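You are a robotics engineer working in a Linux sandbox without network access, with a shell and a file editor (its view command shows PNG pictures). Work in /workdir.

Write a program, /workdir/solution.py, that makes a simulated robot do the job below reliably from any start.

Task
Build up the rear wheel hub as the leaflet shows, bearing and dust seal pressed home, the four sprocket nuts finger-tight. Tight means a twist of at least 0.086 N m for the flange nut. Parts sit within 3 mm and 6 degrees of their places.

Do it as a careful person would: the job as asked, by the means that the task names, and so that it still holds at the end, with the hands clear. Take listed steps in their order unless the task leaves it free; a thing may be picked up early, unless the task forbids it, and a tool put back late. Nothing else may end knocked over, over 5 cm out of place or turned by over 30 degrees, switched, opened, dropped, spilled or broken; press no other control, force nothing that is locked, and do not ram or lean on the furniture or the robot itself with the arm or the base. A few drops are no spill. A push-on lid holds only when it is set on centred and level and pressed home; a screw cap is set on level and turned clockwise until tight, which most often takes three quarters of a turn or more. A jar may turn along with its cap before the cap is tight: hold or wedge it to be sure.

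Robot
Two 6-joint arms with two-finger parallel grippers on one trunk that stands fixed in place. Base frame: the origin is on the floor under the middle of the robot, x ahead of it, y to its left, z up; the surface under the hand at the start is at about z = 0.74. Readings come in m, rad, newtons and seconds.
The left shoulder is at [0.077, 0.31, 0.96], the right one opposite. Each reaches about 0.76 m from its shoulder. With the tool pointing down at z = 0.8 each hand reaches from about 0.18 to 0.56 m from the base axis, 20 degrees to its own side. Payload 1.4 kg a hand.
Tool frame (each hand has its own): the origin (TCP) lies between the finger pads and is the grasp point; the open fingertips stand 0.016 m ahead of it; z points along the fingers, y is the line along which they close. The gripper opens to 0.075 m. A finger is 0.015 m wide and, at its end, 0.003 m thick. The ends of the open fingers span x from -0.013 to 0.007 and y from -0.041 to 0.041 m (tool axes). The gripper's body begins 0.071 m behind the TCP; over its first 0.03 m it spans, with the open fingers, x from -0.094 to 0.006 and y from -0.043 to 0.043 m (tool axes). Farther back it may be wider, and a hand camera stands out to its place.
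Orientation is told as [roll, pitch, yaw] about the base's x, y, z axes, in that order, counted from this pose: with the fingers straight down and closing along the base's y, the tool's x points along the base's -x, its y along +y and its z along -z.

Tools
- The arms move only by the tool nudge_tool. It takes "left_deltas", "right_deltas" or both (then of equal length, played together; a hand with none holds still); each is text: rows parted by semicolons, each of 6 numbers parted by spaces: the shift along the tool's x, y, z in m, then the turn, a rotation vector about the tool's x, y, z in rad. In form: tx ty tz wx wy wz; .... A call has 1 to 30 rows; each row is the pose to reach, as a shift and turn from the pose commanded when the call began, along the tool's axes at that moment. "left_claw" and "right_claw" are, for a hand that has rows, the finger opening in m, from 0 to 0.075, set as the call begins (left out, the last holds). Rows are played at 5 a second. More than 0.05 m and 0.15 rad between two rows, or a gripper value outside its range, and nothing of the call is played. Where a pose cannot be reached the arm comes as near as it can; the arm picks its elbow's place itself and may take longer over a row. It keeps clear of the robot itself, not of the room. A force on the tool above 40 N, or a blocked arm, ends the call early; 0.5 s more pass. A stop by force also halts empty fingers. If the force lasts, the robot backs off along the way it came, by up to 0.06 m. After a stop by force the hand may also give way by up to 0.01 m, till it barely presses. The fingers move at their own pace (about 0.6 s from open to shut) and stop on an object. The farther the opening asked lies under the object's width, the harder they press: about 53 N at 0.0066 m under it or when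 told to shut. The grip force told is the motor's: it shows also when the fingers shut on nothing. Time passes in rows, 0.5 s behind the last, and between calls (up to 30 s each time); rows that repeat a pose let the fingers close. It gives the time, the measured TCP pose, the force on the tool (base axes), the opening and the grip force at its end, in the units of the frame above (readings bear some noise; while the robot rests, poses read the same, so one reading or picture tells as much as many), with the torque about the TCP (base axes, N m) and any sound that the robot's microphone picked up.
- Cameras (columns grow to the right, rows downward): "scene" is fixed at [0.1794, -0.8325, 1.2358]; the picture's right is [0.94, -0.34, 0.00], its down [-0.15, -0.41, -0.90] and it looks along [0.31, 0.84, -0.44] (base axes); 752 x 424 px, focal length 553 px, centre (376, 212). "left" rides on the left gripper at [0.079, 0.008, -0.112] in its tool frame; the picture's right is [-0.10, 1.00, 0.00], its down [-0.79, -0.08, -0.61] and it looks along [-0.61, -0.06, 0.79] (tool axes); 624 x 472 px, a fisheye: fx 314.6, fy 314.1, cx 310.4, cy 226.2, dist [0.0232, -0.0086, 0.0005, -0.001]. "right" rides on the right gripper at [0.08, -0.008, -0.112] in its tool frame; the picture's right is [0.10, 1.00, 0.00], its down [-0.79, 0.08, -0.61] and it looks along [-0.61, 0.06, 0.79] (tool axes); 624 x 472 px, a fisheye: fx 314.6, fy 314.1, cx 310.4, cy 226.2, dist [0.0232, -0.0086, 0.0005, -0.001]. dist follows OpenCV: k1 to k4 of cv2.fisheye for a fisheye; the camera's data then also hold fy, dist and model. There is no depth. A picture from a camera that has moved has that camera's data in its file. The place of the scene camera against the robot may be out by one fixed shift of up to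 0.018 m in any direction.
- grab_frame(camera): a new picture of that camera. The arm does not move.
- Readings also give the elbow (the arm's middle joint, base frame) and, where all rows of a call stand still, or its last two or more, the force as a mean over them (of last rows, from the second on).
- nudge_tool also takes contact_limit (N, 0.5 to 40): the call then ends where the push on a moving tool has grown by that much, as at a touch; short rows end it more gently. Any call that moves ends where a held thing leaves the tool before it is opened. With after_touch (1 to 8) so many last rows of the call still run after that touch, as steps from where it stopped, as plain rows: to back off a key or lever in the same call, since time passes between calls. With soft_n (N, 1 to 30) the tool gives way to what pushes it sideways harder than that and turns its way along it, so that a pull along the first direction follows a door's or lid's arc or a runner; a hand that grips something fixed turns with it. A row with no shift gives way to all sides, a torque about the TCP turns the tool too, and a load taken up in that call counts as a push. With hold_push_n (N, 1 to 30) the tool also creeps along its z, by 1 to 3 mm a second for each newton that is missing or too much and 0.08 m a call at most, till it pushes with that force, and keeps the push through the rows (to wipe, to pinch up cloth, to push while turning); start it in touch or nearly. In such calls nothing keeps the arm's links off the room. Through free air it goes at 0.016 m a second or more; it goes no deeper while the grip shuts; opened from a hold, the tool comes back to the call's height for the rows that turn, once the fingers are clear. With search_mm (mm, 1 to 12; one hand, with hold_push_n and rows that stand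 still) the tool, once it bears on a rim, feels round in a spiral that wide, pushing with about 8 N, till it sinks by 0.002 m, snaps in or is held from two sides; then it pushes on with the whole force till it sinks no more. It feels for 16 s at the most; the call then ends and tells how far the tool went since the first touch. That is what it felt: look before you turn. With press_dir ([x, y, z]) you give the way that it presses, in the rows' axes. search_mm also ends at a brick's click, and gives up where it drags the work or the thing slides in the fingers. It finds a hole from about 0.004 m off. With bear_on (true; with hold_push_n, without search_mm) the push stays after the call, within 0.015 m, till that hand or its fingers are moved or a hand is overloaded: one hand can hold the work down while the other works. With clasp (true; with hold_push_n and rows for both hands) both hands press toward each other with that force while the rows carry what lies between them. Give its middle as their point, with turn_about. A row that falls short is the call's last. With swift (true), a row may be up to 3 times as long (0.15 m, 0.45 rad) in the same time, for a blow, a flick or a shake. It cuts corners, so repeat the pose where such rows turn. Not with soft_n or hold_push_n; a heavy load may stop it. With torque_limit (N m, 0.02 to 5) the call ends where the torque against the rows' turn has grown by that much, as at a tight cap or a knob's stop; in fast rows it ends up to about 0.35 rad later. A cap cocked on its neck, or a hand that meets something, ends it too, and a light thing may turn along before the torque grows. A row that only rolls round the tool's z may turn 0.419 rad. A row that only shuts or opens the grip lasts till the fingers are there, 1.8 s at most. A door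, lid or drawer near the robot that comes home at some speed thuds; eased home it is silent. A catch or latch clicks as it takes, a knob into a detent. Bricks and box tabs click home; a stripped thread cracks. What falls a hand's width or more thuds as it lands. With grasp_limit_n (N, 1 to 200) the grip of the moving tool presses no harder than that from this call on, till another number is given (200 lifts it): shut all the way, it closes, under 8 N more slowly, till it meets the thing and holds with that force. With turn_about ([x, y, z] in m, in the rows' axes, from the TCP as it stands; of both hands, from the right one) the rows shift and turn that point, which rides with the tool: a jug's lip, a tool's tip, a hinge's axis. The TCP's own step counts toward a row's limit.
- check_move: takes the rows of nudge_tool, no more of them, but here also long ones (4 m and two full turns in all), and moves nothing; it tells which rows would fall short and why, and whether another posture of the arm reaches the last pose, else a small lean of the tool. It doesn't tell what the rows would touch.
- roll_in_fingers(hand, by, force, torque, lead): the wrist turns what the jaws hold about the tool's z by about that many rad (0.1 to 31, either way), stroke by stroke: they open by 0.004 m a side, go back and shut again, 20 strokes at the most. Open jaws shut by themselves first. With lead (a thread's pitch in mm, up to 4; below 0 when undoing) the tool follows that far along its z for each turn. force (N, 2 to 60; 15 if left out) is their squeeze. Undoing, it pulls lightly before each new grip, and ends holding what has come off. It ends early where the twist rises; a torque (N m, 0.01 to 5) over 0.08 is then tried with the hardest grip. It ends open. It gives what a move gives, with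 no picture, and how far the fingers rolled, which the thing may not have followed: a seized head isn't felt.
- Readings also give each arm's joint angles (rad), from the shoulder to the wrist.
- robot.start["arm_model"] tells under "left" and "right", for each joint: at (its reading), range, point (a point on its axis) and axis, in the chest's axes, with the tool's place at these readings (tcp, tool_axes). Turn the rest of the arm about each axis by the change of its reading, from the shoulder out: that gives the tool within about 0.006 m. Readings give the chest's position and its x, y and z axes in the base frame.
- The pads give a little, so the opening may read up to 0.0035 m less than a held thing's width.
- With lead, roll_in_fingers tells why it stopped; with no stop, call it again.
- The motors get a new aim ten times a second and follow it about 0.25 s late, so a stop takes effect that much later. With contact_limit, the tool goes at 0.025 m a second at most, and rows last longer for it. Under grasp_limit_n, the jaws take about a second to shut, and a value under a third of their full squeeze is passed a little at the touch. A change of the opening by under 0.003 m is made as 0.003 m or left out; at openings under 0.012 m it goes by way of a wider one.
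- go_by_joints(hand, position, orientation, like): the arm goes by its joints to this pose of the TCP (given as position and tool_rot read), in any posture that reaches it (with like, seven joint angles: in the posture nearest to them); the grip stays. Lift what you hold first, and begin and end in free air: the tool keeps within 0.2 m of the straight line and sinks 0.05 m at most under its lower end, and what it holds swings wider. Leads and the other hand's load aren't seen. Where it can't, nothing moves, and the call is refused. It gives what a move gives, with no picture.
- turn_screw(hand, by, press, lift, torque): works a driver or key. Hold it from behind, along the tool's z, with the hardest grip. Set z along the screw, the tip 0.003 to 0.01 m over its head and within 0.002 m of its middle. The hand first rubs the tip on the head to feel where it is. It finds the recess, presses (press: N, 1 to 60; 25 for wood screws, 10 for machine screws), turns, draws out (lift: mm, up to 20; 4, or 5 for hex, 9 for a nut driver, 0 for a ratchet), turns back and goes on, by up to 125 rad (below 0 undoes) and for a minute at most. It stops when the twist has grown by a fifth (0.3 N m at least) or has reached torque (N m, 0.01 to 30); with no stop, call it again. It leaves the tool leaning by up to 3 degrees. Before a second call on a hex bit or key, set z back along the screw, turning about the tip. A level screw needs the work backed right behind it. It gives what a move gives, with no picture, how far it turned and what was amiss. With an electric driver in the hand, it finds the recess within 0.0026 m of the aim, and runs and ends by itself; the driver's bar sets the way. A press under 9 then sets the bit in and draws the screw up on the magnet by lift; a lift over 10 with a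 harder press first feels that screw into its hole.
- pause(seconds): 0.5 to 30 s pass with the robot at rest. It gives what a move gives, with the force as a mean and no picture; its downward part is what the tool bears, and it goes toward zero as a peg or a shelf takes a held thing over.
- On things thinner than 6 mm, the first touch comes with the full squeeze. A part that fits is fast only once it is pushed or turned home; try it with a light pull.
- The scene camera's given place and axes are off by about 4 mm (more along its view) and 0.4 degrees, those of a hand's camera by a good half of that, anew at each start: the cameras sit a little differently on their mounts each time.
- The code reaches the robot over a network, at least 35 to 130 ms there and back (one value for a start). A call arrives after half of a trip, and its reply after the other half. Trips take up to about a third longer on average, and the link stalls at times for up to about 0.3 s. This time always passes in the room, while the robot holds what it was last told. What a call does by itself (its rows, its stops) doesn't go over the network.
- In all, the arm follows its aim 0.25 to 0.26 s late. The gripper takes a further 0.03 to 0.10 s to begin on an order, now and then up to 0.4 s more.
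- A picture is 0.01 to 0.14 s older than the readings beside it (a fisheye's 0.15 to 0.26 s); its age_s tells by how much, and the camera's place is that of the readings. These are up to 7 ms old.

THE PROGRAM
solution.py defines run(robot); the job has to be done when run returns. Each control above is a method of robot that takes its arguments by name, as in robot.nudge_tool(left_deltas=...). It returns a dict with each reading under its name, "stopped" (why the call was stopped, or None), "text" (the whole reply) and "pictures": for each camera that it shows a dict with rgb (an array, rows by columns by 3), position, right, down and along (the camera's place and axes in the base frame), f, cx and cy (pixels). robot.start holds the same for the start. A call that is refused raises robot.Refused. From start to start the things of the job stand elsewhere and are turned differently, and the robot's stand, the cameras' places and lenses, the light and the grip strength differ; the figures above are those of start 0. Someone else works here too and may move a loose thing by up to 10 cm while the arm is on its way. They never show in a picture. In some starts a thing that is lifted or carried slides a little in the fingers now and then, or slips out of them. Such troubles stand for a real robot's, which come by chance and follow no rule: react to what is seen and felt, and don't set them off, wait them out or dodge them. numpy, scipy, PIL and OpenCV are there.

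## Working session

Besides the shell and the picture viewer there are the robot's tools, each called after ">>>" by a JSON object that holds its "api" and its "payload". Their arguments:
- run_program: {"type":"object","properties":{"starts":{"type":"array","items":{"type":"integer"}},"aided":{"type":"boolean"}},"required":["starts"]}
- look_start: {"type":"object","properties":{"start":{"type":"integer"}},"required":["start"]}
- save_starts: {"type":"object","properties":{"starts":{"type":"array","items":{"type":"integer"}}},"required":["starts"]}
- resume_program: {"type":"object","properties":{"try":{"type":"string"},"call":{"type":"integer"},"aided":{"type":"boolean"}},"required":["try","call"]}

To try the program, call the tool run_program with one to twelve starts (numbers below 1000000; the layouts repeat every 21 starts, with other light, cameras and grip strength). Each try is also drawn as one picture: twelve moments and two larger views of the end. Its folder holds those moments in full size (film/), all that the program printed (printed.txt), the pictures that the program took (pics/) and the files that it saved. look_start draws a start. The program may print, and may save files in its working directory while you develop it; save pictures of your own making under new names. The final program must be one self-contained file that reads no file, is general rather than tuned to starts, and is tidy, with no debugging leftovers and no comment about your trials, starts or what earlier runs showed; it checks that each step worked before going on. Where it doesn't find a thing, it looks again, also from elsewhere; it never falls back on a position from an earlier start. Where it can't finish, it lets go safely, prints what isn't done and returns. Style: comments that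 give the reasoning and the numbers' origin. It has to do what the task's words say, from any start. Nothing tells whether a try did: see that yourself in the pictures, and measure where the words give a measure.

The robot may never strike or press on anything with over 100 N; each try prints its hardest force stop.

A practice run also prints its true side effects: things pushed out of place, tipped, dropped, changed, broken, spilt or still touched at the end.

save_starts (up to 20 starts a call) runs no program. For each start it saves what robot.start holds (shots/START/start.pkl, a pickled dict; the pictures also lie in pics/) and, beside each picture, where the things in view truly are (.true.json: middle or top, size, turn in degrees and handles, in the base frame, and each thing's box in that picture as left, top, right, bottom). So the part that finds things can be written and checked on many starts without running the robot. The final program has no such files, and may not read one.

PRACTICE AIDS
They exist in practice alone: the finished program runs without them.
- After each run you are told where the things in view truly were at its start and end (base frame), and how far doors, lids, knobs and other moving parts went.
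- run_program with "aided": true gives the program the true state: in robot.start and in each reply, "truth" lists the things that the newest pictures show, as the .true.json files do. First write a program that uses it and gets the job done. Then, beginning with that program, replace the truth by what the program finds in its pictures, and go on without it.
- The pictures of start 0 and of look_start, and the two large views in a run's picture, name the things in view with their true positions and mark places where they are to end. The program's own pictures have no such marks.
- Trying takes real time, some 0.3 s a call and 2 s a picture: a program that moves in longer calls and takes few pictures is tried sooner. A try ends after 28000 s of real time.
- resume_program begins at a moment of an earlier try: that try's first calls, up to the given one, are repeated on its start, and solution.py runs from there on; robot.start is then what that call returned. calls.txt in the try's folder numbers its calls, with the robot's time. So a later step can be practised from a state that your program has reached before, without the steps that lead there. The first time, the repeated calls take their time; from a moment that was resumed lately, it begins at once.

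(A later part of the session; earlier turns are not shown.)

```bash
cd /workdir; cat src/e_bench.py
```

```text
# ---------------------------------------------------------------- the kinds of parts

ALL_TURNS = np.array([turn(z=yaw) for yaw in np.arange(24) * 15 * DEG])
LEANS = tuple(np.arange(14) * 0.07)       # at 0.91 rad the camera comes down to the bench
SURE, DOUBTFUL = 0.6, 0.4        # shares of a shape's edges that match: on bare wood about 0.2 do
TIPS = 16 * MM                   # from the TCP to the fingertips


def round_grips(radius, z, width, angles, at=0):
    """Grips (x, y, height of the fingertips, yaw, width) that close along a radius of a circle about (at, 0)."""
    return [(at + radius * np.cos(a), radius * np.sin(a), z, a + side * np.pi / 2, width) for a in angles for side in (-1, 1)]


class Kind:
    """A sort of part. It looks alike in `turns` places round its axis (0: in all), and `discs` (x, y, radius, top) cover it."""

    def __init__(self, name, shape, colour, grips, count=1, turns=0, discs=None, rough=(), weight=0.3, rest=0, squeeze=200):
        self.name, self.shape, self.colour, self.count, self.turns = name, shape, colour, count, turns
        self.grips, self.rough, self.weight, self.rest, self.squeeze = grips, list(rough), weight, rest * MM, squeeze
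        self.discs = np.array(discs or [(0, 0, shape.radius / MM, shape.height / MM)]) * MM
        self.radius = (length(self.discs[:, :2]) + self.discs[:, 2]).max()
        self.sort, self.postures, self.flips, self.sure = self, [self], [], SURE
        self.gripped, self.leans = shape, LEANS          # how it looks in the fingers, and how far they may lean to lift it
        self.hull = np.vstack([arc(radius, z, at=(x, y))[::3, :3] * MM for x, y, radius, top in self.discs / MM for z in (0, top)])

    def may_fall(self, rotation, turns, discs, grips, flips, sure=SURE):
        """Adds a way to lie. Let go after any of the rotations `flips` (in degrees, the best first), it lies nearer to upright."""
        shape = Shape([self.shape.sharp], self.shape.solid, self.shape.barrels, self.shape.set_on_bench(rotation))
        # Where the proper grips are out of reach, it is brought nearer by any grip across its middle.
        rough = [(0, 0, grips[0][2], yaw, np.ptp(apply(turn(z=-yaw), shape.points)[:, 1]) / MM, 1.0) for yaw in ROUND[::3]]
        fallen = Kind(self.name, shape, self.colour, grips, turns=turns, discs=discs, squeeze=min(self.squeeze, 20),
                      rough=[grip for grip in rough if grip[4] < 60])
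        fallen.sort, fallen.flips = self, [shape.set_on_bench(turn(*np.multiply(flip, DEG))) for flip in flips]
        fallen.sure = sure
        self.postures.append(fallen)

    def yaws(self):
        """The turns to start a fit from: so close that the part's rim moves by 7 mm from one to the next."""
        return np.arange(0, 2 * np.pi / self.turns - 0.01, min(7 * MM / self.radius, 20 * DEG)) if self.turns else [0.0]

    def likenesses(self):
        """The turns that leave the part as it is."""
        return ALL_TURNS[::len(ALL_TURNS) // self.turns if self.turns else 1]

    def doubt(self, across):
        """How far a part that stands on the bench may be from where it is thought to be; the rack may tilt its sprocket."""
        return spread(across, 3, 3, 6) if self.rest else spread(across, 1.5, 0.4, 8)

    @functools.cache
    def grasps(self, leans, rough):
        """The tool's poses in the part's frame, with the width, the lean and a cost for each."""
        grasps = []
        for (x, y, z, yaw, width, *cost), lean in itertools.product(self.grips + self.rough * rough, leans):
            # The more the fingers lean, the more it is a corner, 6 mm off the axis, that grips and that is lowest.
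            corner = 5.4 * np.sin(lean)
            tips = tool_pose(np.array([x, y, z + (6 - abs(corner)) * abs(np.sin(lean))]) * MM, yaw, lean)
            grasps.append((tips @ shift(x=-corner * MM, z=-TIPS), width * MM, lean, abs(lean) + sum(cost)))
        return [np.array(column) for column in zip(*grasps)]


ROUND, HALF_ROUND, QUARTERS = np.arange(36) * 10 * DEG, np.arange(18) * 10 * DEG, np.arange(4) * 90 * DEG
# The hub is drawn along by its wall, clear of the ribs and above the flange.
HUBS = Kind("hub", HUB, "grey", round_grips(58.4, 54, 4.2, np.add.outer(QUARTERS, np.arange(25, 66, 10) * DEG).ravel()),
            turns=4, discs=[(0, 0, 72, 50.3), (0, 0, 60.5, 62)], weight=0)
CARRIERS = Kind("carrier", CARRIER, "grey", round_grips(0, 27, 51.6, QUARTERS[:2]), turns=4,
                discs=[(0, 0, 58, 24), (0, 0, 49, 41)], weight=4.7)
# The sprocket is wider than the fingers open, so they take it between bore and rim. It lies on a rack.
SPROCKETS = Kind("sprocket", SPROCKET, "black", round_grips(49.7, 1, 47, ROUND), turns=4, discs=[(0, 0, 74, 6)], weight=6.2, rest=9)
SPROCKETS.leans = LEANS[:3]      # leaning more, only the fingertips' corners hold the thin plate
# A damper is taken lightly, since it squashes, and across its middle, where it hangs level. Failing that it is taken
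# by one lobe; out of reach, askew; at worst from corner to corner, which mostly just spins it round.
DAMPERS = Kind("damper", DAMPER, "black",
               round_grips(39.3, 14, 31.5, [0], -POCKET) + [(*grip, 0.35) for grip in round_grips(40, 15, 30.6, (-0.41, 0.41), -POCKET)],
               count=4, turns=1, squeeze=15, discs=[(1, 17.5, 21, 22), (1, -17.5, 21, 22)],
               rough=[(x, y, 12, yaw + skew, width, 0.45) for x, y, _, yaw, width in round_grips(40, 0, 31, (-0.5, -0.3, 0.3, 0.5), -POCKET)
                      for skew in (-0.15, 0, 0.15)]
               + [(-7.5, side * 10.3, 12, side * 67 * DEG + yaw, 58, 1.1) for side in (-1, 1) for yaw in QUARTERS[1::2]])
DAMPERS.gripped = damper_shape(0.98)
BEARINGS = Kind("bearing", BEARING, "red", round_grips(0, 5.5, 36.6, HALF_ROUND))
# The seal is soft; held by its wall it stays round.
SEALS = Kind("seal", SEAL, "green", round_grips(16, 2.5, 8, ROUND), squeeze=12)
TUBES = Kind("tube", TUBE, "black", round_grips(0, 21, 18.9, HALF_ROUND))
COLLARS = Kind("collar", COLLAR, "plain", round_grips(0, 12, 22.4, HALF_ROUND))
NUTS = Kind("nut", NUT, "brass", round_grips(0, 4.5, 13, np.arange(3) * np.pi / 3), count=4, turns=6, squeeze=30)
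# Large parts come first, so that no small one is made out in a piece of a large one.
KINDS = [HUBS, CARRIERS, SPROCKETS, DAMPERS, BEARINGS, SEALS, TUBES, COLLARS, NUTS]
# The carrier with sprocket, nuts and seal fixed to it is lifted by the 6 mm of its boss that stand out.
UNITS = Kind("carrier", UNIT, "black", round_grips(0, 31.8, 51.6, QUARTERS[:2]), turns=4,
             discs=[(0, 0, 74, 30.3), (0, 0, 54, 42.3)], weight=11.5)
UNITS.leans = LEANS[:2]

# How a part may lie that has slipped out of the fingers. Taken with the fingers leaning one way and let go with them
# leaning the other, it turns by a right angle or so; the rest it falls by itself, or it takes a second go.
FLIP_LEANS = tuple(np.arange(-8, 14) * 0.07)
TUBES.may_fall(turn(y=90 * DEG), 2, [(x, 0, 12.6, 19) for x in (-8.5, 8.5)], [(x, 0, 3, yaw, 18.9) for x in (-6, 0) for yaw in (0, np.pi)],
               [(0, 85, 0), (0, 74, 0)])
COLLARS.may_fall(turn(y=90 * DEG), 2, [(0, 0, 15.5, 22.4)], [(x, 0, 5, yaw, 22.4) for x in (0, 3) for yaw in (0, np.pi)],
                 [(0, -80, 0), (0, -66, 0)], sure=0.5)
NUTS.may_fall(turn(y=100 * DEG), 1, [(0, 0, 10, 17)], [(x, 0, 3, yaw, 15.5) for x in (0, 2) for yaw in (0, np.pi)], [(0, -85, 0), (0, -70, 0)], sure=0.53)
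NUTS.may_fall(turn(y=np.pi), 6, [(0, 0, 8.6, 12)], [(0, 0, 5, yaw, 17) for yaw in (0, np.pi)], [(0, 85, 0), (0, 68, 0)])
# Upside down, a damper is taken by one lobe and stood on the other. From its outer or inner side or either end,
# it is tipped toward its bridge.
DAMPERS.may_fall(turn(y=np.pi), 1, [(0, 17.5, 21, 22), (0, -17.5, 21, 22)], round_grips(40, 13, 30.6, (np.pi - 0.5, np.pi + 0.5), POCKET),
                 [angle * np.array([side * np.cos(0.5), -np.sin(0.5), 0]) for angle in (105, 95, 85) for side in (-1, 1)])
for SPIN, TOP, PLACES in ((0, 36, (-14, 14)), (180, 36, (-14, 14)), (135, 52, (-13,)), (-135, 52, (13,))):
    DAMPERS.may_fall(turn(y=90 * DEG) @ turn(z=SPIN * DEG), 1, [(0, y, 16, TOP) for y in (-20, 0, 20)],
                     [(0, y, TOP - 16, yaw, 22) for y in PLACES for yaw in QUARTERS[1::2]], [(0, -55, 0), (0, -45, 0)], sure=0.68)


class Part:
    def __init__(self, kind, pose):
        self.kind, self.shape, self.pose, self.level = kind, kind.shape, pose, TABLE
        self.fitted, self.fast = False, False        # whether it is in its place, and whether it holds there

    def discs(self):
        """Rows of x, y, radius and the height of the top, on the bench."""
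        tops = apply(self.pose, self.kind.discs[:, [0, 1, 3]])
        return np.c_[tops[:, :2], self.kind.discs[:, 2], tops[:, 2]]


# ---------------------------------------------------------------- the bench and what lies on it

CELL = 2.5 * MM
GRID = np.stack(np.meshgrid(np.arange(0.2, 0.96, CELL), np.arange(-0.7, 0.7, CELL), indexing="ij"), -1)


def disc(radius):
    return cv2.getStructuringElement(cv2.MORPH_ELLIPSE, (2 * round(radius / CELL) + 1,) * 2)


def lookup(chart, points):
    cells = np.clip(np.round((points[..., :2] - GRID[0, 0]) / CELL).astype(int), 0, np.array(chart.shape) - 1)
    return chart[cells[..., 0], cells[..., 1]]


def largest_patch(mask):
    """The convex hull of a mask's largest patch."""
    count, patches, sizes, _ = cv2.connectedComponentsWithStats(mask)
    hull = np.zeros_like(mask)
    if count > 1:
        cv2.fillConvexPoly(hull, cv2.convexHull(cv2.findNonZero(np.uint8(patches == 1 + sizes[1:, -1].argmax()))), 1)
    return hull


def stencil(kind, yaw):
    """Weights that count the cells under a part for it and those just round it against it."""
    half = round(kind.radius / CELL) + 5
    inside = np.zeros((2 * half + 1,) * 2, np.uint8)
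    corners = np.round(apply(turn(z=yaw), kind.hull)[:, 1::-1] / CELL * 16).astype(np.int32) + 16 * half
    cv2.fillConvexPoly(inside, cv2.convexHull(corners), 1, shift=4)
    inside, around = cv2.erode(inside, disc(CELL)), cv2.dilate(inside, disc(4 * CELL)) - inside
    return inside / inside.sum() - 0.7 * around / around.sum()


class Bench:
    def __init__(self):
        self.kinds, self.parts = KINDS, []
        self.lost = []                               # kinds and last places of parts that have yet to be looked for
        self.dropped = set()                         # the kinds of which one may have fallen over
        self.hints = []                              # places where something was seen that may be a missing part
        # How far each cell lies inside the bench's free top. Until that is seen, it is taken to be what both hands reach.
        self.margin = np.min((0.24, 0.35) - abs(GRID - (0.54, 0)), axis=-1)
        # The leaflet's ends in y and its foot as a polynomial in y. Until it is seen, it is taken to be near and wide.
        self.leaflet = -1.0, 1.0, [0.0, 0.62]

    def all(self, kind):
        return [part for part in self.parts if part.kind.sort is kind]

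    def missing(self):
        return [kind for kind in self.kinds if len(self.all(kind)) < kind.count]

    def hear(self, sound):
        """A push fit snaps as it takes and pops as it lets go. It is the bearing that pops; it may snap back by itself."""
        for part in self.all(SEALS) * (sound == "snap") + self.all(BEARINGS):
            if part.fitted and part.fast != (sound == "snap"):
                part.fast = not part.fast
                break

    def unite(self, carrier):
        """Takes the carrier and all that sits on it for one loose part."""
        united = {part.kind for part in self.parts if part.fitted} - {HUBS, TUBES, BEARINGS, DAMPERS}
        self.kinds = [UNITS] + [kind for kind in self.kinds if kind not in united]
        self.parts = [part for part in self.parts if part is carrier or part.kind not in united]
        carrier.kind, carrier.shape, carrier.fitted = UNITS, UNIT, False

    def around(self, pose, *but):
        """The parts, as (shape, pose), that are near enough to hide something at this pose."""
        return [(part.shape, part.pose) for part in self.parts
                if part not in but and length(part.pose[:2, 3] - pose[:2, 3]) < part.kind.radius + 0.1]

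    def votes(self, views, colour, z, farthest):
        """For each cell at height z: how many views show it in this colour, and how many show it at all."""
        shown, seen = np.zeros((2, *GRID.shape[:2]), np.float32)
        for view in views:
            unexplained = np.uint8(view.past_hand)
            for part in self.parts:
                cv2.fillConvexPoly(unexplained, cv2.convexHull(np.int32(np.round(view.project(apply(part.pose, part.kind.hull))))), 0)
            unexplained = cv2.erode(unexplained, np.ones((7, 7)))
            pixels = np.float32(view.project(np.dstack([GRID, np.full(GRID.shape[:2], z)])))
            near = length(GRID - view.eye[:2]) < farthest
            shown += near * cv2.remap(unexplained * view.colours[colour], pixels, None, cv2.INTER_NEAREST)
            seen += near * cv2.remap(unexplained, pixels, None, cv2.INTER_NEAREST)
        return shown, seen

    def best_views(self, views, kind, pose, *but):
        """The views that show most of a part at this pose, the best first."""
        shown = []
        for view in views:
            if view.in_frame(view.project(apply(pose, kind.hull))).mean() > 0.75:
                extents = [view.trace(edges, pose)[3].sum() for edges in (
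                    view.seen_edges(kind.shape, pose, self.around(pose, *but)), view.seen_edges(kind.shape, pose, (), past_hand=False))]
                if extents[0] > 0.6 * extents[1]:
                    shown.append((extents[0], view))
        return [view for _, view in sorted(shown, key=lambda pair: -pair[0])]

    def refine(self, view, shape, guess, doubt, pixels, *but, yaws=(0,), reach=5):
        """The best fit of a shape within so many pixels of `guess`, from a start at each of these further turns."""
        others, fits = self.around(guess, *but), []
        for yaw in yaws:
            start = guess @ turn(z=yaw)
            # The slide gives a direction; the range is that which departs least from the guess, above all in height.
            ray = view.slide(shape, start, pixels, others)[:3, 3] - view.eye
            weighted = ray / doubt[:3] ** 2
            start = rigid(start[:3, :3], view.eye + ray * (weighted @ (guess[:3, 3] - view.eye)) / (weighted @ ray))
            fits.append(view.fit(shape, start, doubt, others, reach))
        return best_fit(fits)

    def patches(self, views, kind):
        """Where a patch of this kind's colour and size stands out, as (score, pose), the likeliest first."""
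        level = TABLE + kind.rest
        shown, seen = self.votes(views, kind.colour, level + kind.shape.height / 2, 0.45)
        # Floor and leaflet are grey and black too: along their borders nothing stands out.
        share = np.where(self.margin > 0, shown / (seen + 0.3), kind.colour in ("plain", "grey", "black"))
        yaws = kind.yaws()[::2] if kind.turns == 1 else [0.0]
        scores = np.array([cv2.filter2D(share, -1, stencil(kind, yaw)) for yaw in yaws])
        scores *= (self.margin > 0) & (self.gaps(GRID) > 0.5 * kind.discs[0, 2])
        while scores.max() > 0.28:
            index, *cell = np.unravel_index(scores.argmax(), scores.shape)
            yield scores.max(), upright((*GRID[tuple(cell)], level), yaws[index])
            scores *= length(GRID - GRID[tuple(cell)]) > max(kind.radius, 0.02)

    def identify(self, views, kinds, guess, *but):
        """The part, of one of these kinds, that explains most of what the best two views show near `guess`, and how well it matches."""
        found = []
        for view in self.best_views(views, kinds[0], guess, *but)[:2]:
            for kind in kinds:
                # A damper's patch tells which way it lies, though not which is its front; unless it stands on end.
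                lengthwise = kind.sort is DAMPERS and kind.shape.height < 0.04
                yaws = np.add.outer([0, np.pi], [-0.2, 0, 0.2]).ravel() if lengthwise else kind.yaws()
                found.append(self.refine(view, kind.shape, guess, kind.doubt(8), 12 + 12 * (kind.shape.height > 0.04), *but, yaws=yaws))
        if not found:
            return None, 0
        fits = np.reshape(found, (-1, len(kinds))).T
        evidence = [sum(fit.extent * (fit.match - kind.sure + 0.2) for fit in each) for kind, each in zip(kinds, fits)]
        best = best_fit(fits[np.argmax(evidence)])
        LOG("identify", views, kinds, guess, fits, evidence)
        return Part(kinds[np.argmax(evidence)], best.pose), best.match

    def search(self, views):
        """Adds the missing parts that these views show."""
        self.hints = []
        for kind in self.missing():
            for score, guess in itertools.islice(self.patches(views, kind), 6 if kind.radius > 0.03 else 20):
                # The more ways a part may lie, the sooner something else fits: only a clear patch may be a fallen part.
                part, match = self.identify(views, kind.postures if kind in self.dropped and score > 0.4 else [kind], guess)
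                LOG("patch", kind.name, guess[:2, 3], float(score), float(match))
                free = part and lookup(self.margin, part.pose[:2, 3]) > 3 * MM and self.gaps(part.pose[:2, 3]) > 0.5 * kind.discs[0, 2]
                if free and match > part.kind.sure:
                    self.parts.append(part)
                elif lookup(self.margin, guess[:2, 3]) > 0.015:
                    self.hints.append((score, kind, guess[:2, 3]))
                if kind not in self.missing():
                    break

    def resight(self, view, part, pixels):
        """Takes a loose part's place from this view. Returns how well it matched there."""
        guess = part.pose if part.kind.rest else levelled(part.pose, part.level)
        # A nut's flats show only from close by.
        yaws = np.array([0, -20, 20]) * DEG if part.kind.sort is NUTS and pixels > 5 else [0]
        fit = self.refine(view, part.shape, guess, part.kind.doubt(0.4 * pixels), pixels, part, yaws=yaws)
        if fit.match > DOUBTFUL:
            part.pose = fit.pose if part.kind.rest else levelled(fit.pose, fit.pose[2, 3])
        LOG("sight", part, view, fit.match, guess)
        return fit.match

    def lose(self, part):
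        self.parts.remove(part)
        self.lost.append((part.kind.sort, part.pose[:2, 3]))
        self.dropped.add(part.kind.sort)

    def review(self, view, *but):
        """Checks the loose parts near the hand, and strikes out those that are no longer where they were."""
        for part in [part for part in self.parts if not part.fitted and part not in but]:
            if length(part.pose[:2, 3] - view.tool[:2, 3]) < 0.1 + part.kind.radius and self.best_views([view], part.kind, part.pose, part):
                if self.resight(view, part, 12) < DOUBTFUL - 0.07:
                    self.lose(part)

    def discs(self, *but):
        return np.vstack([np.zeros((0, 4))] + [part.discs() for part in self.parts if part not in but])

    def gaps(self, places, *but):
        """How far these places lie from the nearest part."""
        return functools.reduce(np.minimum, (length(places[..., :2] - (x, y)) - radius for x, y, radius, _ in self.discs(*but)), 1.0)

    def chart(self, views):
        """Finds the bench's top from where the views show wood, and on it the leaflet from where they show paper."""
        wood, seen = self.votes(views, "wood", TABLE, 0.6)
        paper, _ = self.votes(views, "grey", TABLE, 0.6)
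        top = largest_patch(cv2.erode(np.uint8(wood > 0.6 * seen), disc(CELL)))
        paper = top * (paper > 0.5 * seen) * (wood < 0.15 * seen)
        for operation, radius in ((cv2.MORPH_CLOSE, 0.005), (cv2.MORPH_OPEN, 0.015), (cv2.MORPH_CLOSE, 0.04)):
            paper = cv2.morphologyEx(paper, operation, disc(radius))
        paper = largest_patch(paper)
        if paper.any():
            # Of the leaning leaflet only the foot is seen where it is.
            columns = np.flatnonzero(paper.any(axis=0))
            x, y = GRID[paper.argmax(axis=0)[columns], columns].T
            foot = np.polyfit(y[len(y) // 5:-len(y) // 5], x[len(y) // 5:-len(y) // 5], 1)
            ends = y[x < np.polyval(foot, y) + 0.03]
            self.leaflet = ends.min(), ends.max(), foot
        # No finger reaches 0.8 m from its shoulder.
        reached = np.max([0.8 - length(GRID - shoulder[:2]) for shoulder in SHOULDERS.values()], axis=0)
        self.margin = np.min([cv2.distanceTransform(top, cv2.DIST_L2, 5) * CELL, reached,
                              self.off_leaflet(np.dstack([GRID, np.full(top.shape, TABLE)]))], axis=0)

    def off_leaflet(self, points):
        """How far points are from the leaflet. It leans back by some 30 degrees; 24 are allowed for."""
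        right, left, foot = self.leaflet
        x, y, z = np.moveaxis(points, -1, 0)
        return np.maximum(np.maximum(right - y, y - left), 0.91 * (np.polyval(foot, y) + 0.45 * (z - TABLE) - x)) - 4 * MM

    def clearance(self, points, *but):
        """For each set of points: how near it comes to the leaflet or a part."""
        least = self.off_leaflet(points).min(axis=-1)
        for x, y, radius, top in self.discs(*but):
            least = np.minimum(least, np.maximum(length(points[..., :2] - (x, y)) - radius, points[..., 2] - top).min(axis=-1))
        return least

    def skyline(self):
        """The height of the highest part; that of the hub, if it is yet to be found."""
        return max(TABLE + HUB.height, self.discs()[:, 3].max(initial=0))
```

```bash
cd /workdir; cat dev/rel.py; python dev/rel.py bearing 038 041 045 053 | tail -50; cat dev/log.py
```

```text
import re,glob,sys
name=sys.argv[1]; out=[]
for d in sorted(sum([glob.glob('runs/%s_start*'%r) for r in sys.argv[2:]],[])):
    L=open(d+'/log.txt').read().split('\n'); g=[]
    for i,l in enumerate(L):
        if ' gauge ' in l: g.append(l)
        elif ' height '+name in l and g:
            p=lambda l:[float(x) for x in re.search(r'gauge \[(.*?)\]',l).group(1).split()]
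            t=re.search(r'TRUE-est \[(.*?)\] (h\d+)',g[-1]); a,b=p(g[-2]),p(g[-1]); te=[float(x) for x in t.group(1).split()] if t else [0,0,0]
            out.append((b[2],'%s above(%.1f %.1f) below(%.1f %.1f z%.1f) err(%.1f %.1f %.1f) %s n%d -> %s %s'%(d[5:].replace('_start','/'),*a[:2],*b[:3],*te,t and t.group(2),len(g),l.split()[4],l.split()[-1]))); g=[]
        elif 'Done' in l or 'fetch' in l: g=[]
print('\n'.join(x for _,x in sorted(out)))
045/43 above(-0.3 -0.4) below(-0.0 -0.3 z56.5) err(-0.0 -0.3 0.5) h12 n6 -> 0.3 h12
041/33 above(0.1 -0.5) below(0.1 -0.1 z56.6) err(-0.2 0.5 0.4) h13 n5 -> 1.0 h12
041/24 above(-0.7 -0.7) below(0.1 0.2 z56.7) err(-0.2 -0.2 0.3) h13 n9 -> 0.6 h12
045/61 above(-0.0 0.6) below(0.2 0.1 z57.1) err(0.9 0.1 -0.1) h13 n7 -> 1.6 h12
045/87 above(-0.5 -0.3) below(0.3 0.3 z57.2) err(0.7 -0.2 0.8) h12 n6 -> 1.7 h12
038/3 above(-0.0 0.5) below(0.5 0.2 z57.4) err(-0.0 0.6 0.6) h13 n7 -> 0.2 h12
041/30 above(-0.3 0.0) below(0.3 0.1 z57.6) err(-0.3 -0.1 0.4) h12 n7 -> 1.1 h12
045/46 above(0.3 -0.4) below(0.2 0.3 z57.6) err(-0.2 0.1 0.4) h13 n6 -> 0.9 h12
053/74 above(-0.8 -0.2) below(0.2 0.0 z57.6) err(-0.2 0.0 0.4) h13 n8 -> 1.0 h12
038/13 above(-0.1 0.5) below(0.9 2.2 z57.8) err(0.8 0.6 0.2) h12 n11 -> 1.9 h12
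041/34 above(0.2 0.7) below(-0.3 -0.1 z57.8) err(0.5 -0.0 0.2) h13 n6 -> 1.7 h12
053/70 above(-0.3 1.0) below(0.2 0.1 z57.8) err(0.8 -0.1 0.2) h13 n9 -> 1.9 h12
038/1 above(0.2 -0.1) below(-0.2 -0.2 z57.9) err(-0.2 -0.1 0.1) h13 n5 -> 1.9 h12
038/10 above(0.3 0.4) below(0.4 0.5 z57.9) err(-0.5 -0.0 0.1) h13 n6 -> 1.3 h12
045/60 above(0.5 0.4) below(0.1 -0.5 z57.9) err(-0.2 -0.3 0.1) h13 n6 -> 1.5 h12
045/58 above(0.4 0.2) below(0.3 0.3 z58.0) err(-0.1 -0.2 -0.0) h13 n7 -> 0.6 h12
053/78 above(0.3 0.6) below(0.2 0.3 z58.1) err(-0.3 0.1 -0.1) h13 n6 -> 0.8 h12
053/80 above(-0.5 0.5) below(-0.3 -0.1 z58.1) err(-0.9 1.0 0.9) h12 n6 -> 0.5 h12
045/42 above(-0.6 -0.0) below(0.0 -0.5 z58.2) err(0.4 0.9 -0.2) h13 n10 -> 1.4 h12
045/44 above(-0.2 0.0) below(0.0 0.0 z58.2) err(-0.1 -0.0 -0.2) h13 n7 -> 1.5 h12
045/56 above(-0.1 0.5) below(0.3 0.2 z58.2) err(0.6 0.0 -0.2) h13 n8 -> 1.1 h12
053/72 above(-0.2 -0.2) below(0.4 -0.2 z58.2) err(-0.5 0.1 -0.2) h13 n11 -> 1.2 h12
053/73 above(0.1 0.2) below(0.3 0.4 z58.2) err(-0.4 -0.1 -0.2) h13 n5 -> 0.3 h12
038/0 above(0.2 0.5) below(0.8 0.7 z58.3) err(-0.1 0.4 -0.3) h13 n11 -> 0.5 h12
038/14 above(0.2 0.5) below(0.3 -0.0 z58.4) err(-0.1 0.3 -0.4) h14 n6 -> 0.9 h12
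045/57 above(-0.6 -0.3) below(-0.1 0.3 z58.5) err(-0.1 0.9 0.5) h12 n7 -> 1.3 h12
041/38 above(0.1 0.2) below(1.7 -0.1 z58.6) err(-0.9 0.1 0.4) h13 n15 -> 1.1 h12
041/26 above(0.7 -0.2) below(0.1 -0.1 z58.7) err(0.1 0.4 0.3) h13 n7 -> 2.0 h12
041/32 above(0.4 -0.7) below(0.2 -0.4 z58.7) err(0.0 0.3 0.3) h12 n9 -> 2.2 h12
041/28 above(-0.2 -0.3) below(0.3 -0.2 z58.8) err(-0.1 0.1 0.2) h13 n7 -> 0.7 h12
045/48 above(0.1 -0.2) below(0.1 0.1 z58.9) err(-0.0 1.1 0.1) h13 n8 -> 0.6 h12
045/52 above(0.0 0.0) below(0.1 0.3 z58.9) err(-0.1 0.0 0.1) h13 n5 -> 1.0 h12
053/108 above(0.1 -0.0) below(-0.0 0.2 z59.2) err(-0.1 -0.3 -0.2) h14 n7 -> 5.9 h19
053/68 above(-0.5 0.1) below(-0.3 0.2 z59.2) err(0.3 1.0 -0.2) h13 n6 -> 1.5 h12
053/71 above(0.1 0.7) below(1.6 0.8 z59.3) err(-0.8 0.0 0.7) h13 n7 -> 6.4 h25
053/76 above(-0.7 0.3) below(-0.1 0.2 z59.3) err(-0.1 -0.3 -0.3) h13 n8 -> 1.7 h12
038/2 above(-0.0 -0.1) below(0.4 0.0 z59.4) err(0.6 0.2 0.6) h13 n7 -> 1.1 h12
041/37 above(-0.0 -0.7) below(-0.3 -0.3 z59.6) err(-0.1 -0.3 0.4) h13 n9 -> 12.3 h21
041/29 above(-0.4 0.8) below(-0.1 0.3 z59.7) err(0.1 -0.4 0.3) h13 n8 -> 5.0 h17
053/63 above(0.2 0.4) below(-0.2 0.4 z59.8) err(0.6 -0.4 0.2) h13 n8 -> 1.0 h12
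053/75 above(0.3 0.8) below(-0.0 1.0 z60.2) err(-0.2 0.5 -0.2) h13 n9 -> 6.1 h21


# ---- development logger (never part of the final program)
import pickle, os, traceback, io
np.set_printoptions(precision=3,suppress=True,linewidth=200)
DEV=dict(n=0,t=0,truth=[],pic=0,step=0,job=None)
def W(*a):
    with open('log.txt','a') as f: print('#%d t%.0f'%(DEV['n'],DEV['t']),*a,file=f)
def tilt_of(pose): return np.arccos(np.clip(pose[2,2],-1,1))
def mm(v): return '['+' '.join('%.1f'%x for x in np.ravel(v)*1e3)+']'
def six(v): return '['+' '.join('%.1f'%x for x in v*([1e3]*3+[57.3]*3))+']'
def extra(r): return ' | '.join(l for l in r['text'].split('\n') if not l.startswith(('time','left_','right_','chest','stops so far')) and 'joints allow' not in l and l)
class Spy:
    def __init__(s,robot): s.robot=robot; s.start=robot.start; s.Refused=robot.Refused
    def __getattr__(s,k):
        def f(**a):
            try: r=getattr(s.robot,k)(**a)
            except s.Refused as e: W('REFUSED',k,e); raise
            DEV['n']+=1; DEV['t']=r.get('time',DEV['t'])
            if k=='grab_frame': DEV['truth']=r.get('truth') or []
            elif extra(r) and 'go_by' not in k: W('  said:',extra(r)[:200])
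            return r
        return f
def draw(view,items,name=None,half=None,size=400):
    pts=[]
    for shape,pose,*o in items:
        e=view.seen_edges(shape,pose,o[0] if o else ())
        if len(e)==0: continue
        _,px,n,_=view.trace(e,pose); m,c=view.nearest_edges(px,n,2); pts.append(np.c_[px,(abs(m)<.6)&(c>.5)])
    pts=np.vstack(pts) if pts else np.array([[312,230,0.]])
    c=(pts[:,:2].max(0)+pts[:,:2].min(0))/2; hw=half or max(45,np.ptp(pts[:,:2],axis=0).max()/2+15); sc=size/2/hw
    M=np.array([[sc,0,size/2-c[0]*sc],[0,sc,size/2-c[1]*sc]]); im=cv2.warpAffine(view.rgb[...,::-1].copy(),M,(size,size),flags=cv2.INTER_CUBIC)
    for u in pts: cv2.circle(im,tuple(int(v) for v in (u[:2]@M[:,:2].T+M[:,2])*16),14,(0,255,0) if u[2] else (0,0,255),-1,cv2.LINE_AA,4)
    if name:
        os.makedirs('d',exist_ok=True); cv2.putText(im,name,(3,14),0,.5,(0,255,255),1); cv2.imwrite('d/'+name+'.jpg',im,[1,88])
    return im
class Pk(pickle.Pickler):
    def persistent_id(s,o):
        if isinstance(o,Spy): return 'robot'
        if isinstance(o,(Kind,Shape)):
            for k,v in globals().items():
                if v is o: return k
            for K in KINDS:
                for i,P in enumerate(K.postures):
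                    if o is P or o is P.shape: return 'KINDS[%d].postures[%d]'%(KINDS.index(K),i)+('' if o is P else '.shape')
        if isinstance(o,type) and o.__name__=='Refused': return 'refused'
        if isinstance(o,type) and globals().get(o.__name__) is o and o.__name__ in('Job','Hand','Bench','Part','View','Fit','Arm','Calibration'): return o.__name__
def dump(name,o):
    with open(name,'wb') as f: Pk(f).dump(o)
def load(name,robot=None):
    class U(pickle.Unpickler):
        def persistent_load(s,k): return robot if k=='robot' else getattr(robot,'Refused',None) if k=='refused' else eval(k)
    return U(open(name,'rb')).load()
def keep(tag,view,**o):
    os.makedirs('k',exist_ok=True); v=View.__new__(View); v.__dict__={k:x for k,x in view.__dict__.items() if k not in('image','grain','colours','past_hand','arm')}
    dump('k/%04d_%s.pkl'%(DEV['n'],tag),dict(view=v,truth=DEV['truth'],**o))
TN=dict(sprocket='chain')
def true_of(kind,near):
    L=[t for t in DEV['truth'] if TN.get(kind.name,kind.name) in t['name'] and not(kind.name=='sprocket' and 'carrier' in t['name'])]
    if L:
        t=min(L,key=lambda t:length(np.array(t['centre'][:2])-near[:2])); return np.array([*t['centre'][:2],t['foot_top_z'][0]]),t
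    return None,None
def true_rel(part_kind,pose):
    J=DEV['job']; b,_=true_of(J.base.kind,J.base.pose[:3,3])
    if b is None: return ''
    p,t=true_of(part_kind,pose[:3,3]+b-J.base.pose[:3,3])
    return '' if p is None else 'TRUE-est %s h%.0f'%(mm((p-b)-(pose[:3,3]-J.base.pose[:3,3])),1e3*np.ptp(t['foot_top_z']))
def LOG(tag,*a):
    J=DEV['job']; name='%04d_%s'%(DEV['n'],tag)
    if tag in('ferry','drag','fetch','flip'):
        p=a[0]; W(tag,p.part.kind.name,p.hand.side,'lean %.2f cost %.2f'%(np.arccos(min(1,-p.grasp[2,2])),p.cost),mm(p.part.pose[:2,3]),'->',mm(p.goal[:2,3]))
    elif tag=='gauge':
        rel,held,view,hand=a; base=DEV['basefit']; W(tag,six(rel),'m %.2f %.2f'%(held.match,base.match),'w%.1f'%(hand.opening()*1e3),true_rel(hand.part.kind,held.pose))
        draw(view,[(hand.part.shape,held.pose,J.bench.around(J.base.pose)),(J.base.shape,J.base.pose,J.bench.around(J.base.pose,J.base)+[(hand.part.shape,held.pose)])],name); keep(tag,view,held=hand.part,fit=held,parts=J.bench.parts,base=J.base)
    elif tag=='height':
        part,h,fit,view=a; W(tag,part.kind.name,'%.1f tilt %.1f m %.2f'%(h*1e3,tilt_of(inverse(J.base.pose)@fit.pose)/DEG,fit.match),true_rel(part.kind,fit.pose))
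        draw(view,[(part.shape,fit.pose,J.bench.around(part.pose,part))],name); keep(tag,view,part=part,parts=J.bench.parts,base=J.base)
    elif tag=='identify':
        views,kinds,guess,fits,ev=a
        if len(kinds)>1 and max(f.match for f in fits.ravel())>.45:
            p,t=true_of(kinds[0],guess[:3,3]); W(tag,kinds[0].name,mm(guess[:2,3]),'->',np.argmax(ev),np.round(ev),[round(float(max(f.match for f in e)),2) for e in fits],'TRUE',t and (mm(p-guess[:3,3]),t.get('tilt'),'h%.0f'%(1e3*np.ptp(t['foot_top_z']))))
            best=fits[np.argmax(ev)]; v=J.bench.best_views(views,kinds[0],guess)[0]; draw(v,[(kinds[np.argmax(ev)].shape,best[0].pose)],name+'%d'%(guess[1,3]*1e3)); keep(tag+'%d'%(guess[1,3]*1e3),v,guess=guess,sort=kinds[0],parts=J.bench.parts)
    elif tag=='patch':
        if J.bench.dropped and a[2]>.35: W(tag,a[0],mm(a[1]),'s %.2f m %.2f'%a[2:])
    elif tag=='base':
        view,fit,others,held=a; d=offset(J.base.pose,fit.pose); DEV['basefit']=fit; _,T=true_of(J.base.kind,fit.pose[:3,3]); ye=wrapped(yaw_of(fit.pose)-T['yaw']*DEG,np.pi/2)/DEG if T else 0; abs(ye)>2.5 and W('  YAW ERROR %.1f'%ye)
        if fit.match<.5 or (not held and (length(d[:3])>.004 or abs(d[5])>.02)): W('  base m %.2f'%fit.match,six(d)); draw(view,[(J.base.shape,fit.pose,others)],name); keep(tag,view,parts=J.bench.parts,base=J.base,others=others)
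    elif tag=='sight':
        part,view,m,old=a; (m<.6 or length(offset(old,part.pose)[:3])>.0025) and W(tag,part.kind.name,'m %.2f moved'%m,six(offset(old,part.pose)),'z %.1f'%(1e3*(part.pose[2,3]-TABLE))); draw(view,[(part.shape,part.pose)],name)
    elif tag=='grip':
        hand,view,fit,grasp=a; W(tag,'w%.1f m %.2f'%(hand.opening()*1e3,fit.match),'off',six(offset(np.eye(4),grasp@hand.grip))); draw(view,[(hand.part.shape,fit.pose)],name)
    elif tag=='arrive':
        h,P=a
        with open('arrive.txt','a') as f: _print(DEV['n'],int(h.side=='left'),h.part.kind.weight if h.part else 0,h.arrivals,*np.r_[P[:3,3],offset(h.pose(),P),h.trim].round(5),file=f)
    elif tag=='held':
        hand,view,fit,guess=a
        if length(offset(guess,fit.pose)[:3])>.001 or fit.match<.55: W('  held m %.2f slid'%fit.match,six(offset(guess,fit.pose))); draw(view,[(hand.part.shape,fit.pose)],name)
    elif tag in('circle','press','stroke','miss'): W(tag,*[six(x) if isinstance(x,np.ndarray) else '%.4g'%x if isinstance(x,float) else x for x in a])
    else: W(tag,*['%.4g'%x if isinstance(x,float) else x for x in a])
def upgrade(job):
    class F: start=pickle.load(open('/workdir/shots/0/start.pkl','rb')); Refused=Exception
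    fresh=Job(F)
    for o,f in [(job,fresh),(job.bench,fresh.bench),*zip(job.hands,fresh.hands)]:
        for k,v in f.__dict__.items(): o.__dict__.setdefault(k,v)
_print=print
def print(*a,**k):
    if not k: W('>>',*a)
    if k or not str(a[0]).startswith('Done'): _print(*[str(x)[:110] for x in a] if not k else a,**k)
def run(robot):
    R=Spy(robot); cfg=eval(open('/workdir/dev/cfg.txt').read())
    if cfg.get('resume'):
        S=load(cfg['resume'],R); job=S['job']; DEV.update(n=S['n'],step=S['step']); job.refusal=R.Refused; upgrade(job); exec(cfg.get('fix',''))
    else: job=Job(R)
    DEV['job']=job; left=[s for s in job.steps()[DEV['step']:cfg.get('until')] if s[0] not in cfg.get('skip',())]
    try:
        while left and job.persevere(left[0][1]):
            print('Done:',left.pop(0)[0]); DEV['step']+=1
            r=job.hands[0].readings; r.pop('pictures',None); dump('ck%02d.pkl'%DEV['step'],dict(job=job,n=DEV['n'],step=DEV['step'])); W('CHECKPOINT',DEV['step'])
        job.persevere(job.withdraw)
    except Exception: _print(traceback.format_exc()[-700:]); W(traceback.format_exc())
    print('Not done: '+left[0][0] if left else 'ALL DONE','t=%.0f'%DEV['t'])
_run=run
def run(robot):
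    cfg=eval(open('/workdir/dev/cfg.txt').read())
    if not cfg.get('exp'): return _run(robot)
    R=Spy(robot)
    if cfg.get('resume'): S=load(cfg['resume'],R); job=S['job']; DEV.update(n=S['n'],step=S['step']); job.refusal=R.Refused; upgrade(job)
    else: job=Job(R)
    DEV['job']=job; g=dict(globals(),job=job,R=R); exec(open('/workdir/dev/'+cfg['exp']).read(),g)
```

```bash
cd /workdir; cat src/d_arm.py
```

```text
# ---------------------------------------------------------------- the arms

SHOULDERS = {"left": np.array([0.06, 0.3, 0.96]), "right": np.array([0.06, -0.3, 0.96])}
# From the arm's model: shoulder offset, upper arm, forearm (across, along), wrist, and the TCP
# along and beside the roll axis.
SHOULDER, UPPER, FORE, WRIST, REACH, ASIDE = 0.02, 0.264, (0.06, 0.245), 0.074, 0.1663, 0.044
FORE_LENGTH, FORE_ANGLE = np.hypot(*FORE), np.arctan2(*FORE)
# The elbow stays bent by 0.36 rad: nearer the stretch, the joints' friction reads as a force that stops the arm.
LIMITS = np.array([[-1.7, -0.6, FORE_ANGLE + 0.36, -1.5, -1.2, -2.0], [1.7, 1.9, 2.6, 1.5, 1.2, 2.0]])
STIFFNESS = np.array([80.0, 80.0, 80.0, 10.0, 10.0, 10.0])
# What may be amiss with an arm, as standard deviations: the zero of each joint, the sag of
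# three joints, the place and the tilt of its foot, and the camera's seat (shift, turn).
ERROR_SIZES = np.r_[np.array([1.5, 1.5, 1.5, 4, 2, 4, 0.4, 0.4, 0.6]) * DEG, [12 * MM] * 3, [0.7 * DEG] * 2,
                    np.array([1.5, 1.5, 3.5]) * MM, [0.25 * DEG] * 3]


def forward(joints):
    """The TCP's pose, from the shoulder, for one set of joint angles or a stack of them."""
    swing, upper, elbow, pitch, side, roll = np.moveaxis(joints, -1, 0)
    fore, wrist = upper + elbow - FORE_ANGLE, upper + elbow + pitch
    out = SHOULDER + UPPER * np.sin(upper) + FORE_LENGTH * np.sin(fore) + WRIST * np.sin(wrist)
    up = UPPER * np.cos(upper) + FORE_LENGTH * np.cos(fore) + WRIST * np.cos(wrist)
    axes = (Rotation.from_euler("ZYX", np.stack([swing, wrist, side], -1)) * Rotation.from_rotvec(roll[..., None] * UP)).as_matrix()
    pose = np.zeros(axes.shape[:-2] + (4, 4))
    pose[..., :3, :3], pose[..., 3, 3] = axes, 1
    pose[..., :3, 3] = np.stack([out * np.cos(swing), out * np.sin(swing), up], -1) + axes @ [ASIDE, 0, REACH]
    return pose


def backward(pose):
    """The joint angles, elbow up, for a pose from the shoulder; a stretched arm if it is too far."""
    x, z = pose[..., :3, 0], pose[..., :3, 2]
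    wrist = pose[..., :3, 3] - ASIDE * x - REACH * z
    swing = heading(wrist)
    ahead = np.stack([np.cos(swing), np.sin(swing), 0 * swing], -1)
    slope = np.arctan2(dot(z, ahead), z[..., 2]) % (2 * np.pi)
    out, up = dot(wrist, ahead) - SHOULDER - WRIST * np.sin(slope), wrist[..., 2] - WRIST * np.cos(slope)
    bend = np.arccos(np.clip((out ** 2 + up ** 2 - UPPER ** 2 - FORE_LENGTH ** 2) / (2 * UPPER * FORE_LENGTH), -1, 1))
    upper = np.arctan2(out, up) - np.arctan2(FORE_LENGTH * np.sin(bend), UPPER + FORE_LENGTH * np.cos(bend))
    level = np.cos(slope)[..., None] * ahead - np.sin(slope)[..., None] * UP
    side, roll = np.arcsin(dot(z, np.cross(ahead, UP))), np.arctan2(dot(np.cross(level, x), z), dot(level, x))
    return np.stack([swing, upper, bend + FORE_ANGLE, slope - upper - bend - FORE_ANGLE, side, roll], -1)


def joint_errors(joints, errors):
    """What the joints truly have over their readings: their zeros, and a sag with the links' weight."""
    upper, fore, wrist = np.moveaxis(np.sin(np.cumsum(joints[..., 1:4], -1) - [0, FORE_ANGLE, 0]), -1, 0)
    elbow, none = fore + 0.4 * wrist, 0 * wrist
    return errors[:6] + np.stack([none, errors[6] * (1.5 * upper + elbow), errors[7] * elbow, errors[8] * wrist, none, none], -1)


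def jacobian(joints):
    return offset(forward(joints), forward(joints + 1e-5 * np.eye(6))).T / 1e-5


class Arm:
    """One arm with its camera. Poses are true ones; joint angles are as the motors read them."""

    def __init__(self, robot, side, readings, hear):
        self.robot, self.side, self.readings, self.hear = robot, side, readings, hear
        self.errors = np.zeros(len(ERROR_SIZES))
        self.given_mount = inverse(self.read_pose()) @ camera_pose(robot.start["pictures"][side])
        self.aim, self.adrift = self.joints(), True

    # -- what the arm reads, and where it truly is

    def read_pose(self):
        axes = Rotation.from_euler("xyz", self.readings[self.side + "_tool_rot"]).as_matrix() @ DOWNWARD
        return rigid(axes, self.readings[self.side + "_position"])

    def joints(self, read=None):
        return backward(shift(*-SHOULDERS[self.side]) @ (self.read_pose() if read is None else read))

    def opening(self):
        return self.readings[self.side + "_grip_width"]

    def foot(self, errors):
        return shift(*SHOULDERS[self.side] + errors[9:12]) @ turn(*errors[12:14])

    def mount(self, errors=None):
        errors = self.errors if errors is None else errors
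        return self.given_mount @ shift(*errors[14:17]) @ turn(*errors[17:20])

    def true_pose(self, joints, errors=None):
        errors = self.errors if errors is None else errors
        return self.foot(errors) @ forward(joints + joint_errors(joints, errors))

    def pose(self):
        return self.true_pose(self.joints())

    def solve(self, pose):
        true = backward(inverse(self.foot(self.errors)) @ pose)
        return true - joint_errors(true - self.errors[:6], self.errors)

    def slack(self, pose):
        """How many radians the tightest joint has to spare at this pose; below 0 it is out of reach."""
        joints = self.solve(pose)
        # The elbow has to stay bent both as it is read and as it truly is.
        least = LIMITS[0] + [0, 0, max(-self.errors[2], 0), 0, 0, 0]
        return np.minimum(joints - least, LIMITS[1] - joints).min(axis=-1)

    def note(self, reply):
        """Takes in a reply's readings, and passes on its sounds."""
        self.readings.update(reply)
        for sound in re.findall(r"\b(snap|pop)\b", reply["text"]):
            self.hear(sound)

    # -- moving

    def play(self, path, claw=None, **options):
        """Commands a list of joint angles, one a row. Returns why the call stopped early, if it did."""
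        for first in range(0, len(path), 30):
            rows = np.array(path[first:first + 30])
            steps = offset(np.eye(4), inverse(forward(self.aim)) @ forward(rows))
            options[self.side + "_deltas"] = "; ".join(" ".join(f"{value:.5f}" for value in step) for step in steps)
            if claw is not None:
                options[self.side + "_claw"] = float(np.clip(claw, 0, 0.075))
            reply = self.robot.nudge_tool(**options)
            self.note(reply)
            self.adrift |= bool(reply["stopped"]) or "out of reach" in reply["text"]
            self.aim = self.joints() if "the measured one" in reply["text"] else rows[-1]
            if reply["stopped"]:
                return reply["stopped"]
        return None

    def anchor(self):
        """Rows count from the commanded pose, which is unsure after a stop. In free air, this sets it anew."""
        pose, joints = shift(*SHOULDERS[self.side]) @ forward(self.aim), self.readings[self.side + "_joint angles"]
        angles = Rotation.from_matrix(pose[:3, :3] @ DOWNWARD).as_euler("xyz")
        # If the pose is refused, the arm stays adrift and this is tried again at the next one.
        with contextlib.suppress(self.robot.Refused):
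            self.note(self.robot.go_by_joints(hand=self.side, position=pose[:3, 3].tolist(), orientation=angles.tolist(), like=list(joints)))
            self.adrift = False

    def rows_to(self, joints, pace=35 * MM, start=None):
        """Even steps of the joints, short enough for the limits of a row (0.05 m, 0.15 rad)."""
        start = self.aim if start is None else start
        for count in itertools.count(1):
            path = np.linspace(start, joints, count + 1)
            poses = forward(path)
            steps = offset(poses[:-1], poses[1:])
            if length(steps[:, :3]).max() <= pace and length(steps[:, 3:]).max() <= 0.14:
                return list(path[1:])

    def look(self):
        picture = self.robot.grab_frame(camera=self.side)["pictures"][self.side]
        return View(picture, self, self.joints(camera_pose(picture) @ inverse(self.given_mount)), self.opening())


class Calibration:
    """Finds both arms' errors from pictures of their own fingers and of parts that stand on the bench."""

    def __init__(self, arms):
        self.arms, self.sightings, self.finger_sightings, self.landmarks = arms, [], [], {}

    @staticmethod
    def whitener(fit, floor):
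        """Scales a pose's residual to unit variance; `floor` is what the model itself leaves unexplained."""
        return np.linalg.inv(np.linalg.cholesky(np.linalg.inv(fit.weight + np.diag(1 / spread(300, 300, 90, 90) ** 2)) + np.diag(floor ** 2)))

    def add(self, view, fit, part):
        self.landmarks.setdefault(part, np.r_[fit.pose[:2, 3], yaw_of(fit.pose)])
        self.sightings.append((view.arm, view.joints, view.to_camera @ fit.pose, self.whitener(fit, spread(0.7, 0.7, 0.15, 0.15)), part))

    def add_fingers(self, view):
        shape = fingers(view.opening)
        fit = view.fit(shape, view.slide(shape, view.tool, 12, past_hand=False), spread(4, 4, 0.3, 0.3), reach=5, past_hand=False)
        if fit.match > 0.6:
            self.finger_sightings.append((view.arm, view.tool, view.to_camera @ fit.pose, self.whitener(fit, spread(0.1, 0.1, 0.05, 0.05))))

    def residuals(self, values):
        count = len(ERROR_SIZES)
        poses = {part: upright((x, y, TABLE), yaw) for part, (x, y, yaw) in zip(self.landmarks, values[len(self.arms) * count:].reshape(-1, 3))}
        blocks = []
        for index, arm in enumerate(self.arms):
            errors = values[index * count:(index + 1) * count]
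            mount = arm.mount(errors)
            blocks += [white @ offset(tool, tool @ mount @ seen) for who, tool, seen, white in self.finger_sightings if who is arm]
            own = [sighting[1:] for sighting in self.sightings if sighting[0] is arm]
            if own:
                joints, seen, white, parts = zip(*own)
                miss = offset(np.array([poses[part] for part in parts]), arm.true_pose(np.array(joints), errors) @ mount @ np.array(seen))
                miss[:, 5] = wrapped(miss[:, 5], np.pi / 2)
                blocks += list(np.einsum("nij,nj->ni", white, miss))
        return np.array(blocks)

    def solve(self):
        values = np.concatenate([arm.errors for arm in self.arms] + list(self.landmarks.values()))
        prior = np.r_[np.tile(1 / ERROR_SIZES ** 2, len(self.arms)), np.zeros(3 * len(self.landmarks))]
        for count in range(4):
            miss = self.residuals(values)
            slopes = np.stack([(self.residuals(values + step) - miss).ravel() for step in 1e-6 * np.eye(len(values))], 1) / 1e-6
            # Once the estimate is near, a sighting that disagrees with the rest counts for less.
            weights = np.repeat(1 / (1 + (miss ** 2).sum(axis=1) / 25 * (count > 0)), 6)
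            values = values - np.linalg.solve(slopes.T @ (slopes * weights[:, None]) + np.diag(prior + 1),
                                              slopes.T @ (weights * miss.ravel()) + prior * values)
        for arm in self.arms:
            arm.errors, values = np.split(values, [len(ERROR_SIZES)])
        for part, (x, y, yaw) in zip(list(self.landmarks), values.reshape(-1, 3)):
            self.landmarks[part], part.pose = np.array([x, y, yaw]), upright((x, y, TABLE), yaw)
        return (miss ** 2).sum(axis=1)
```

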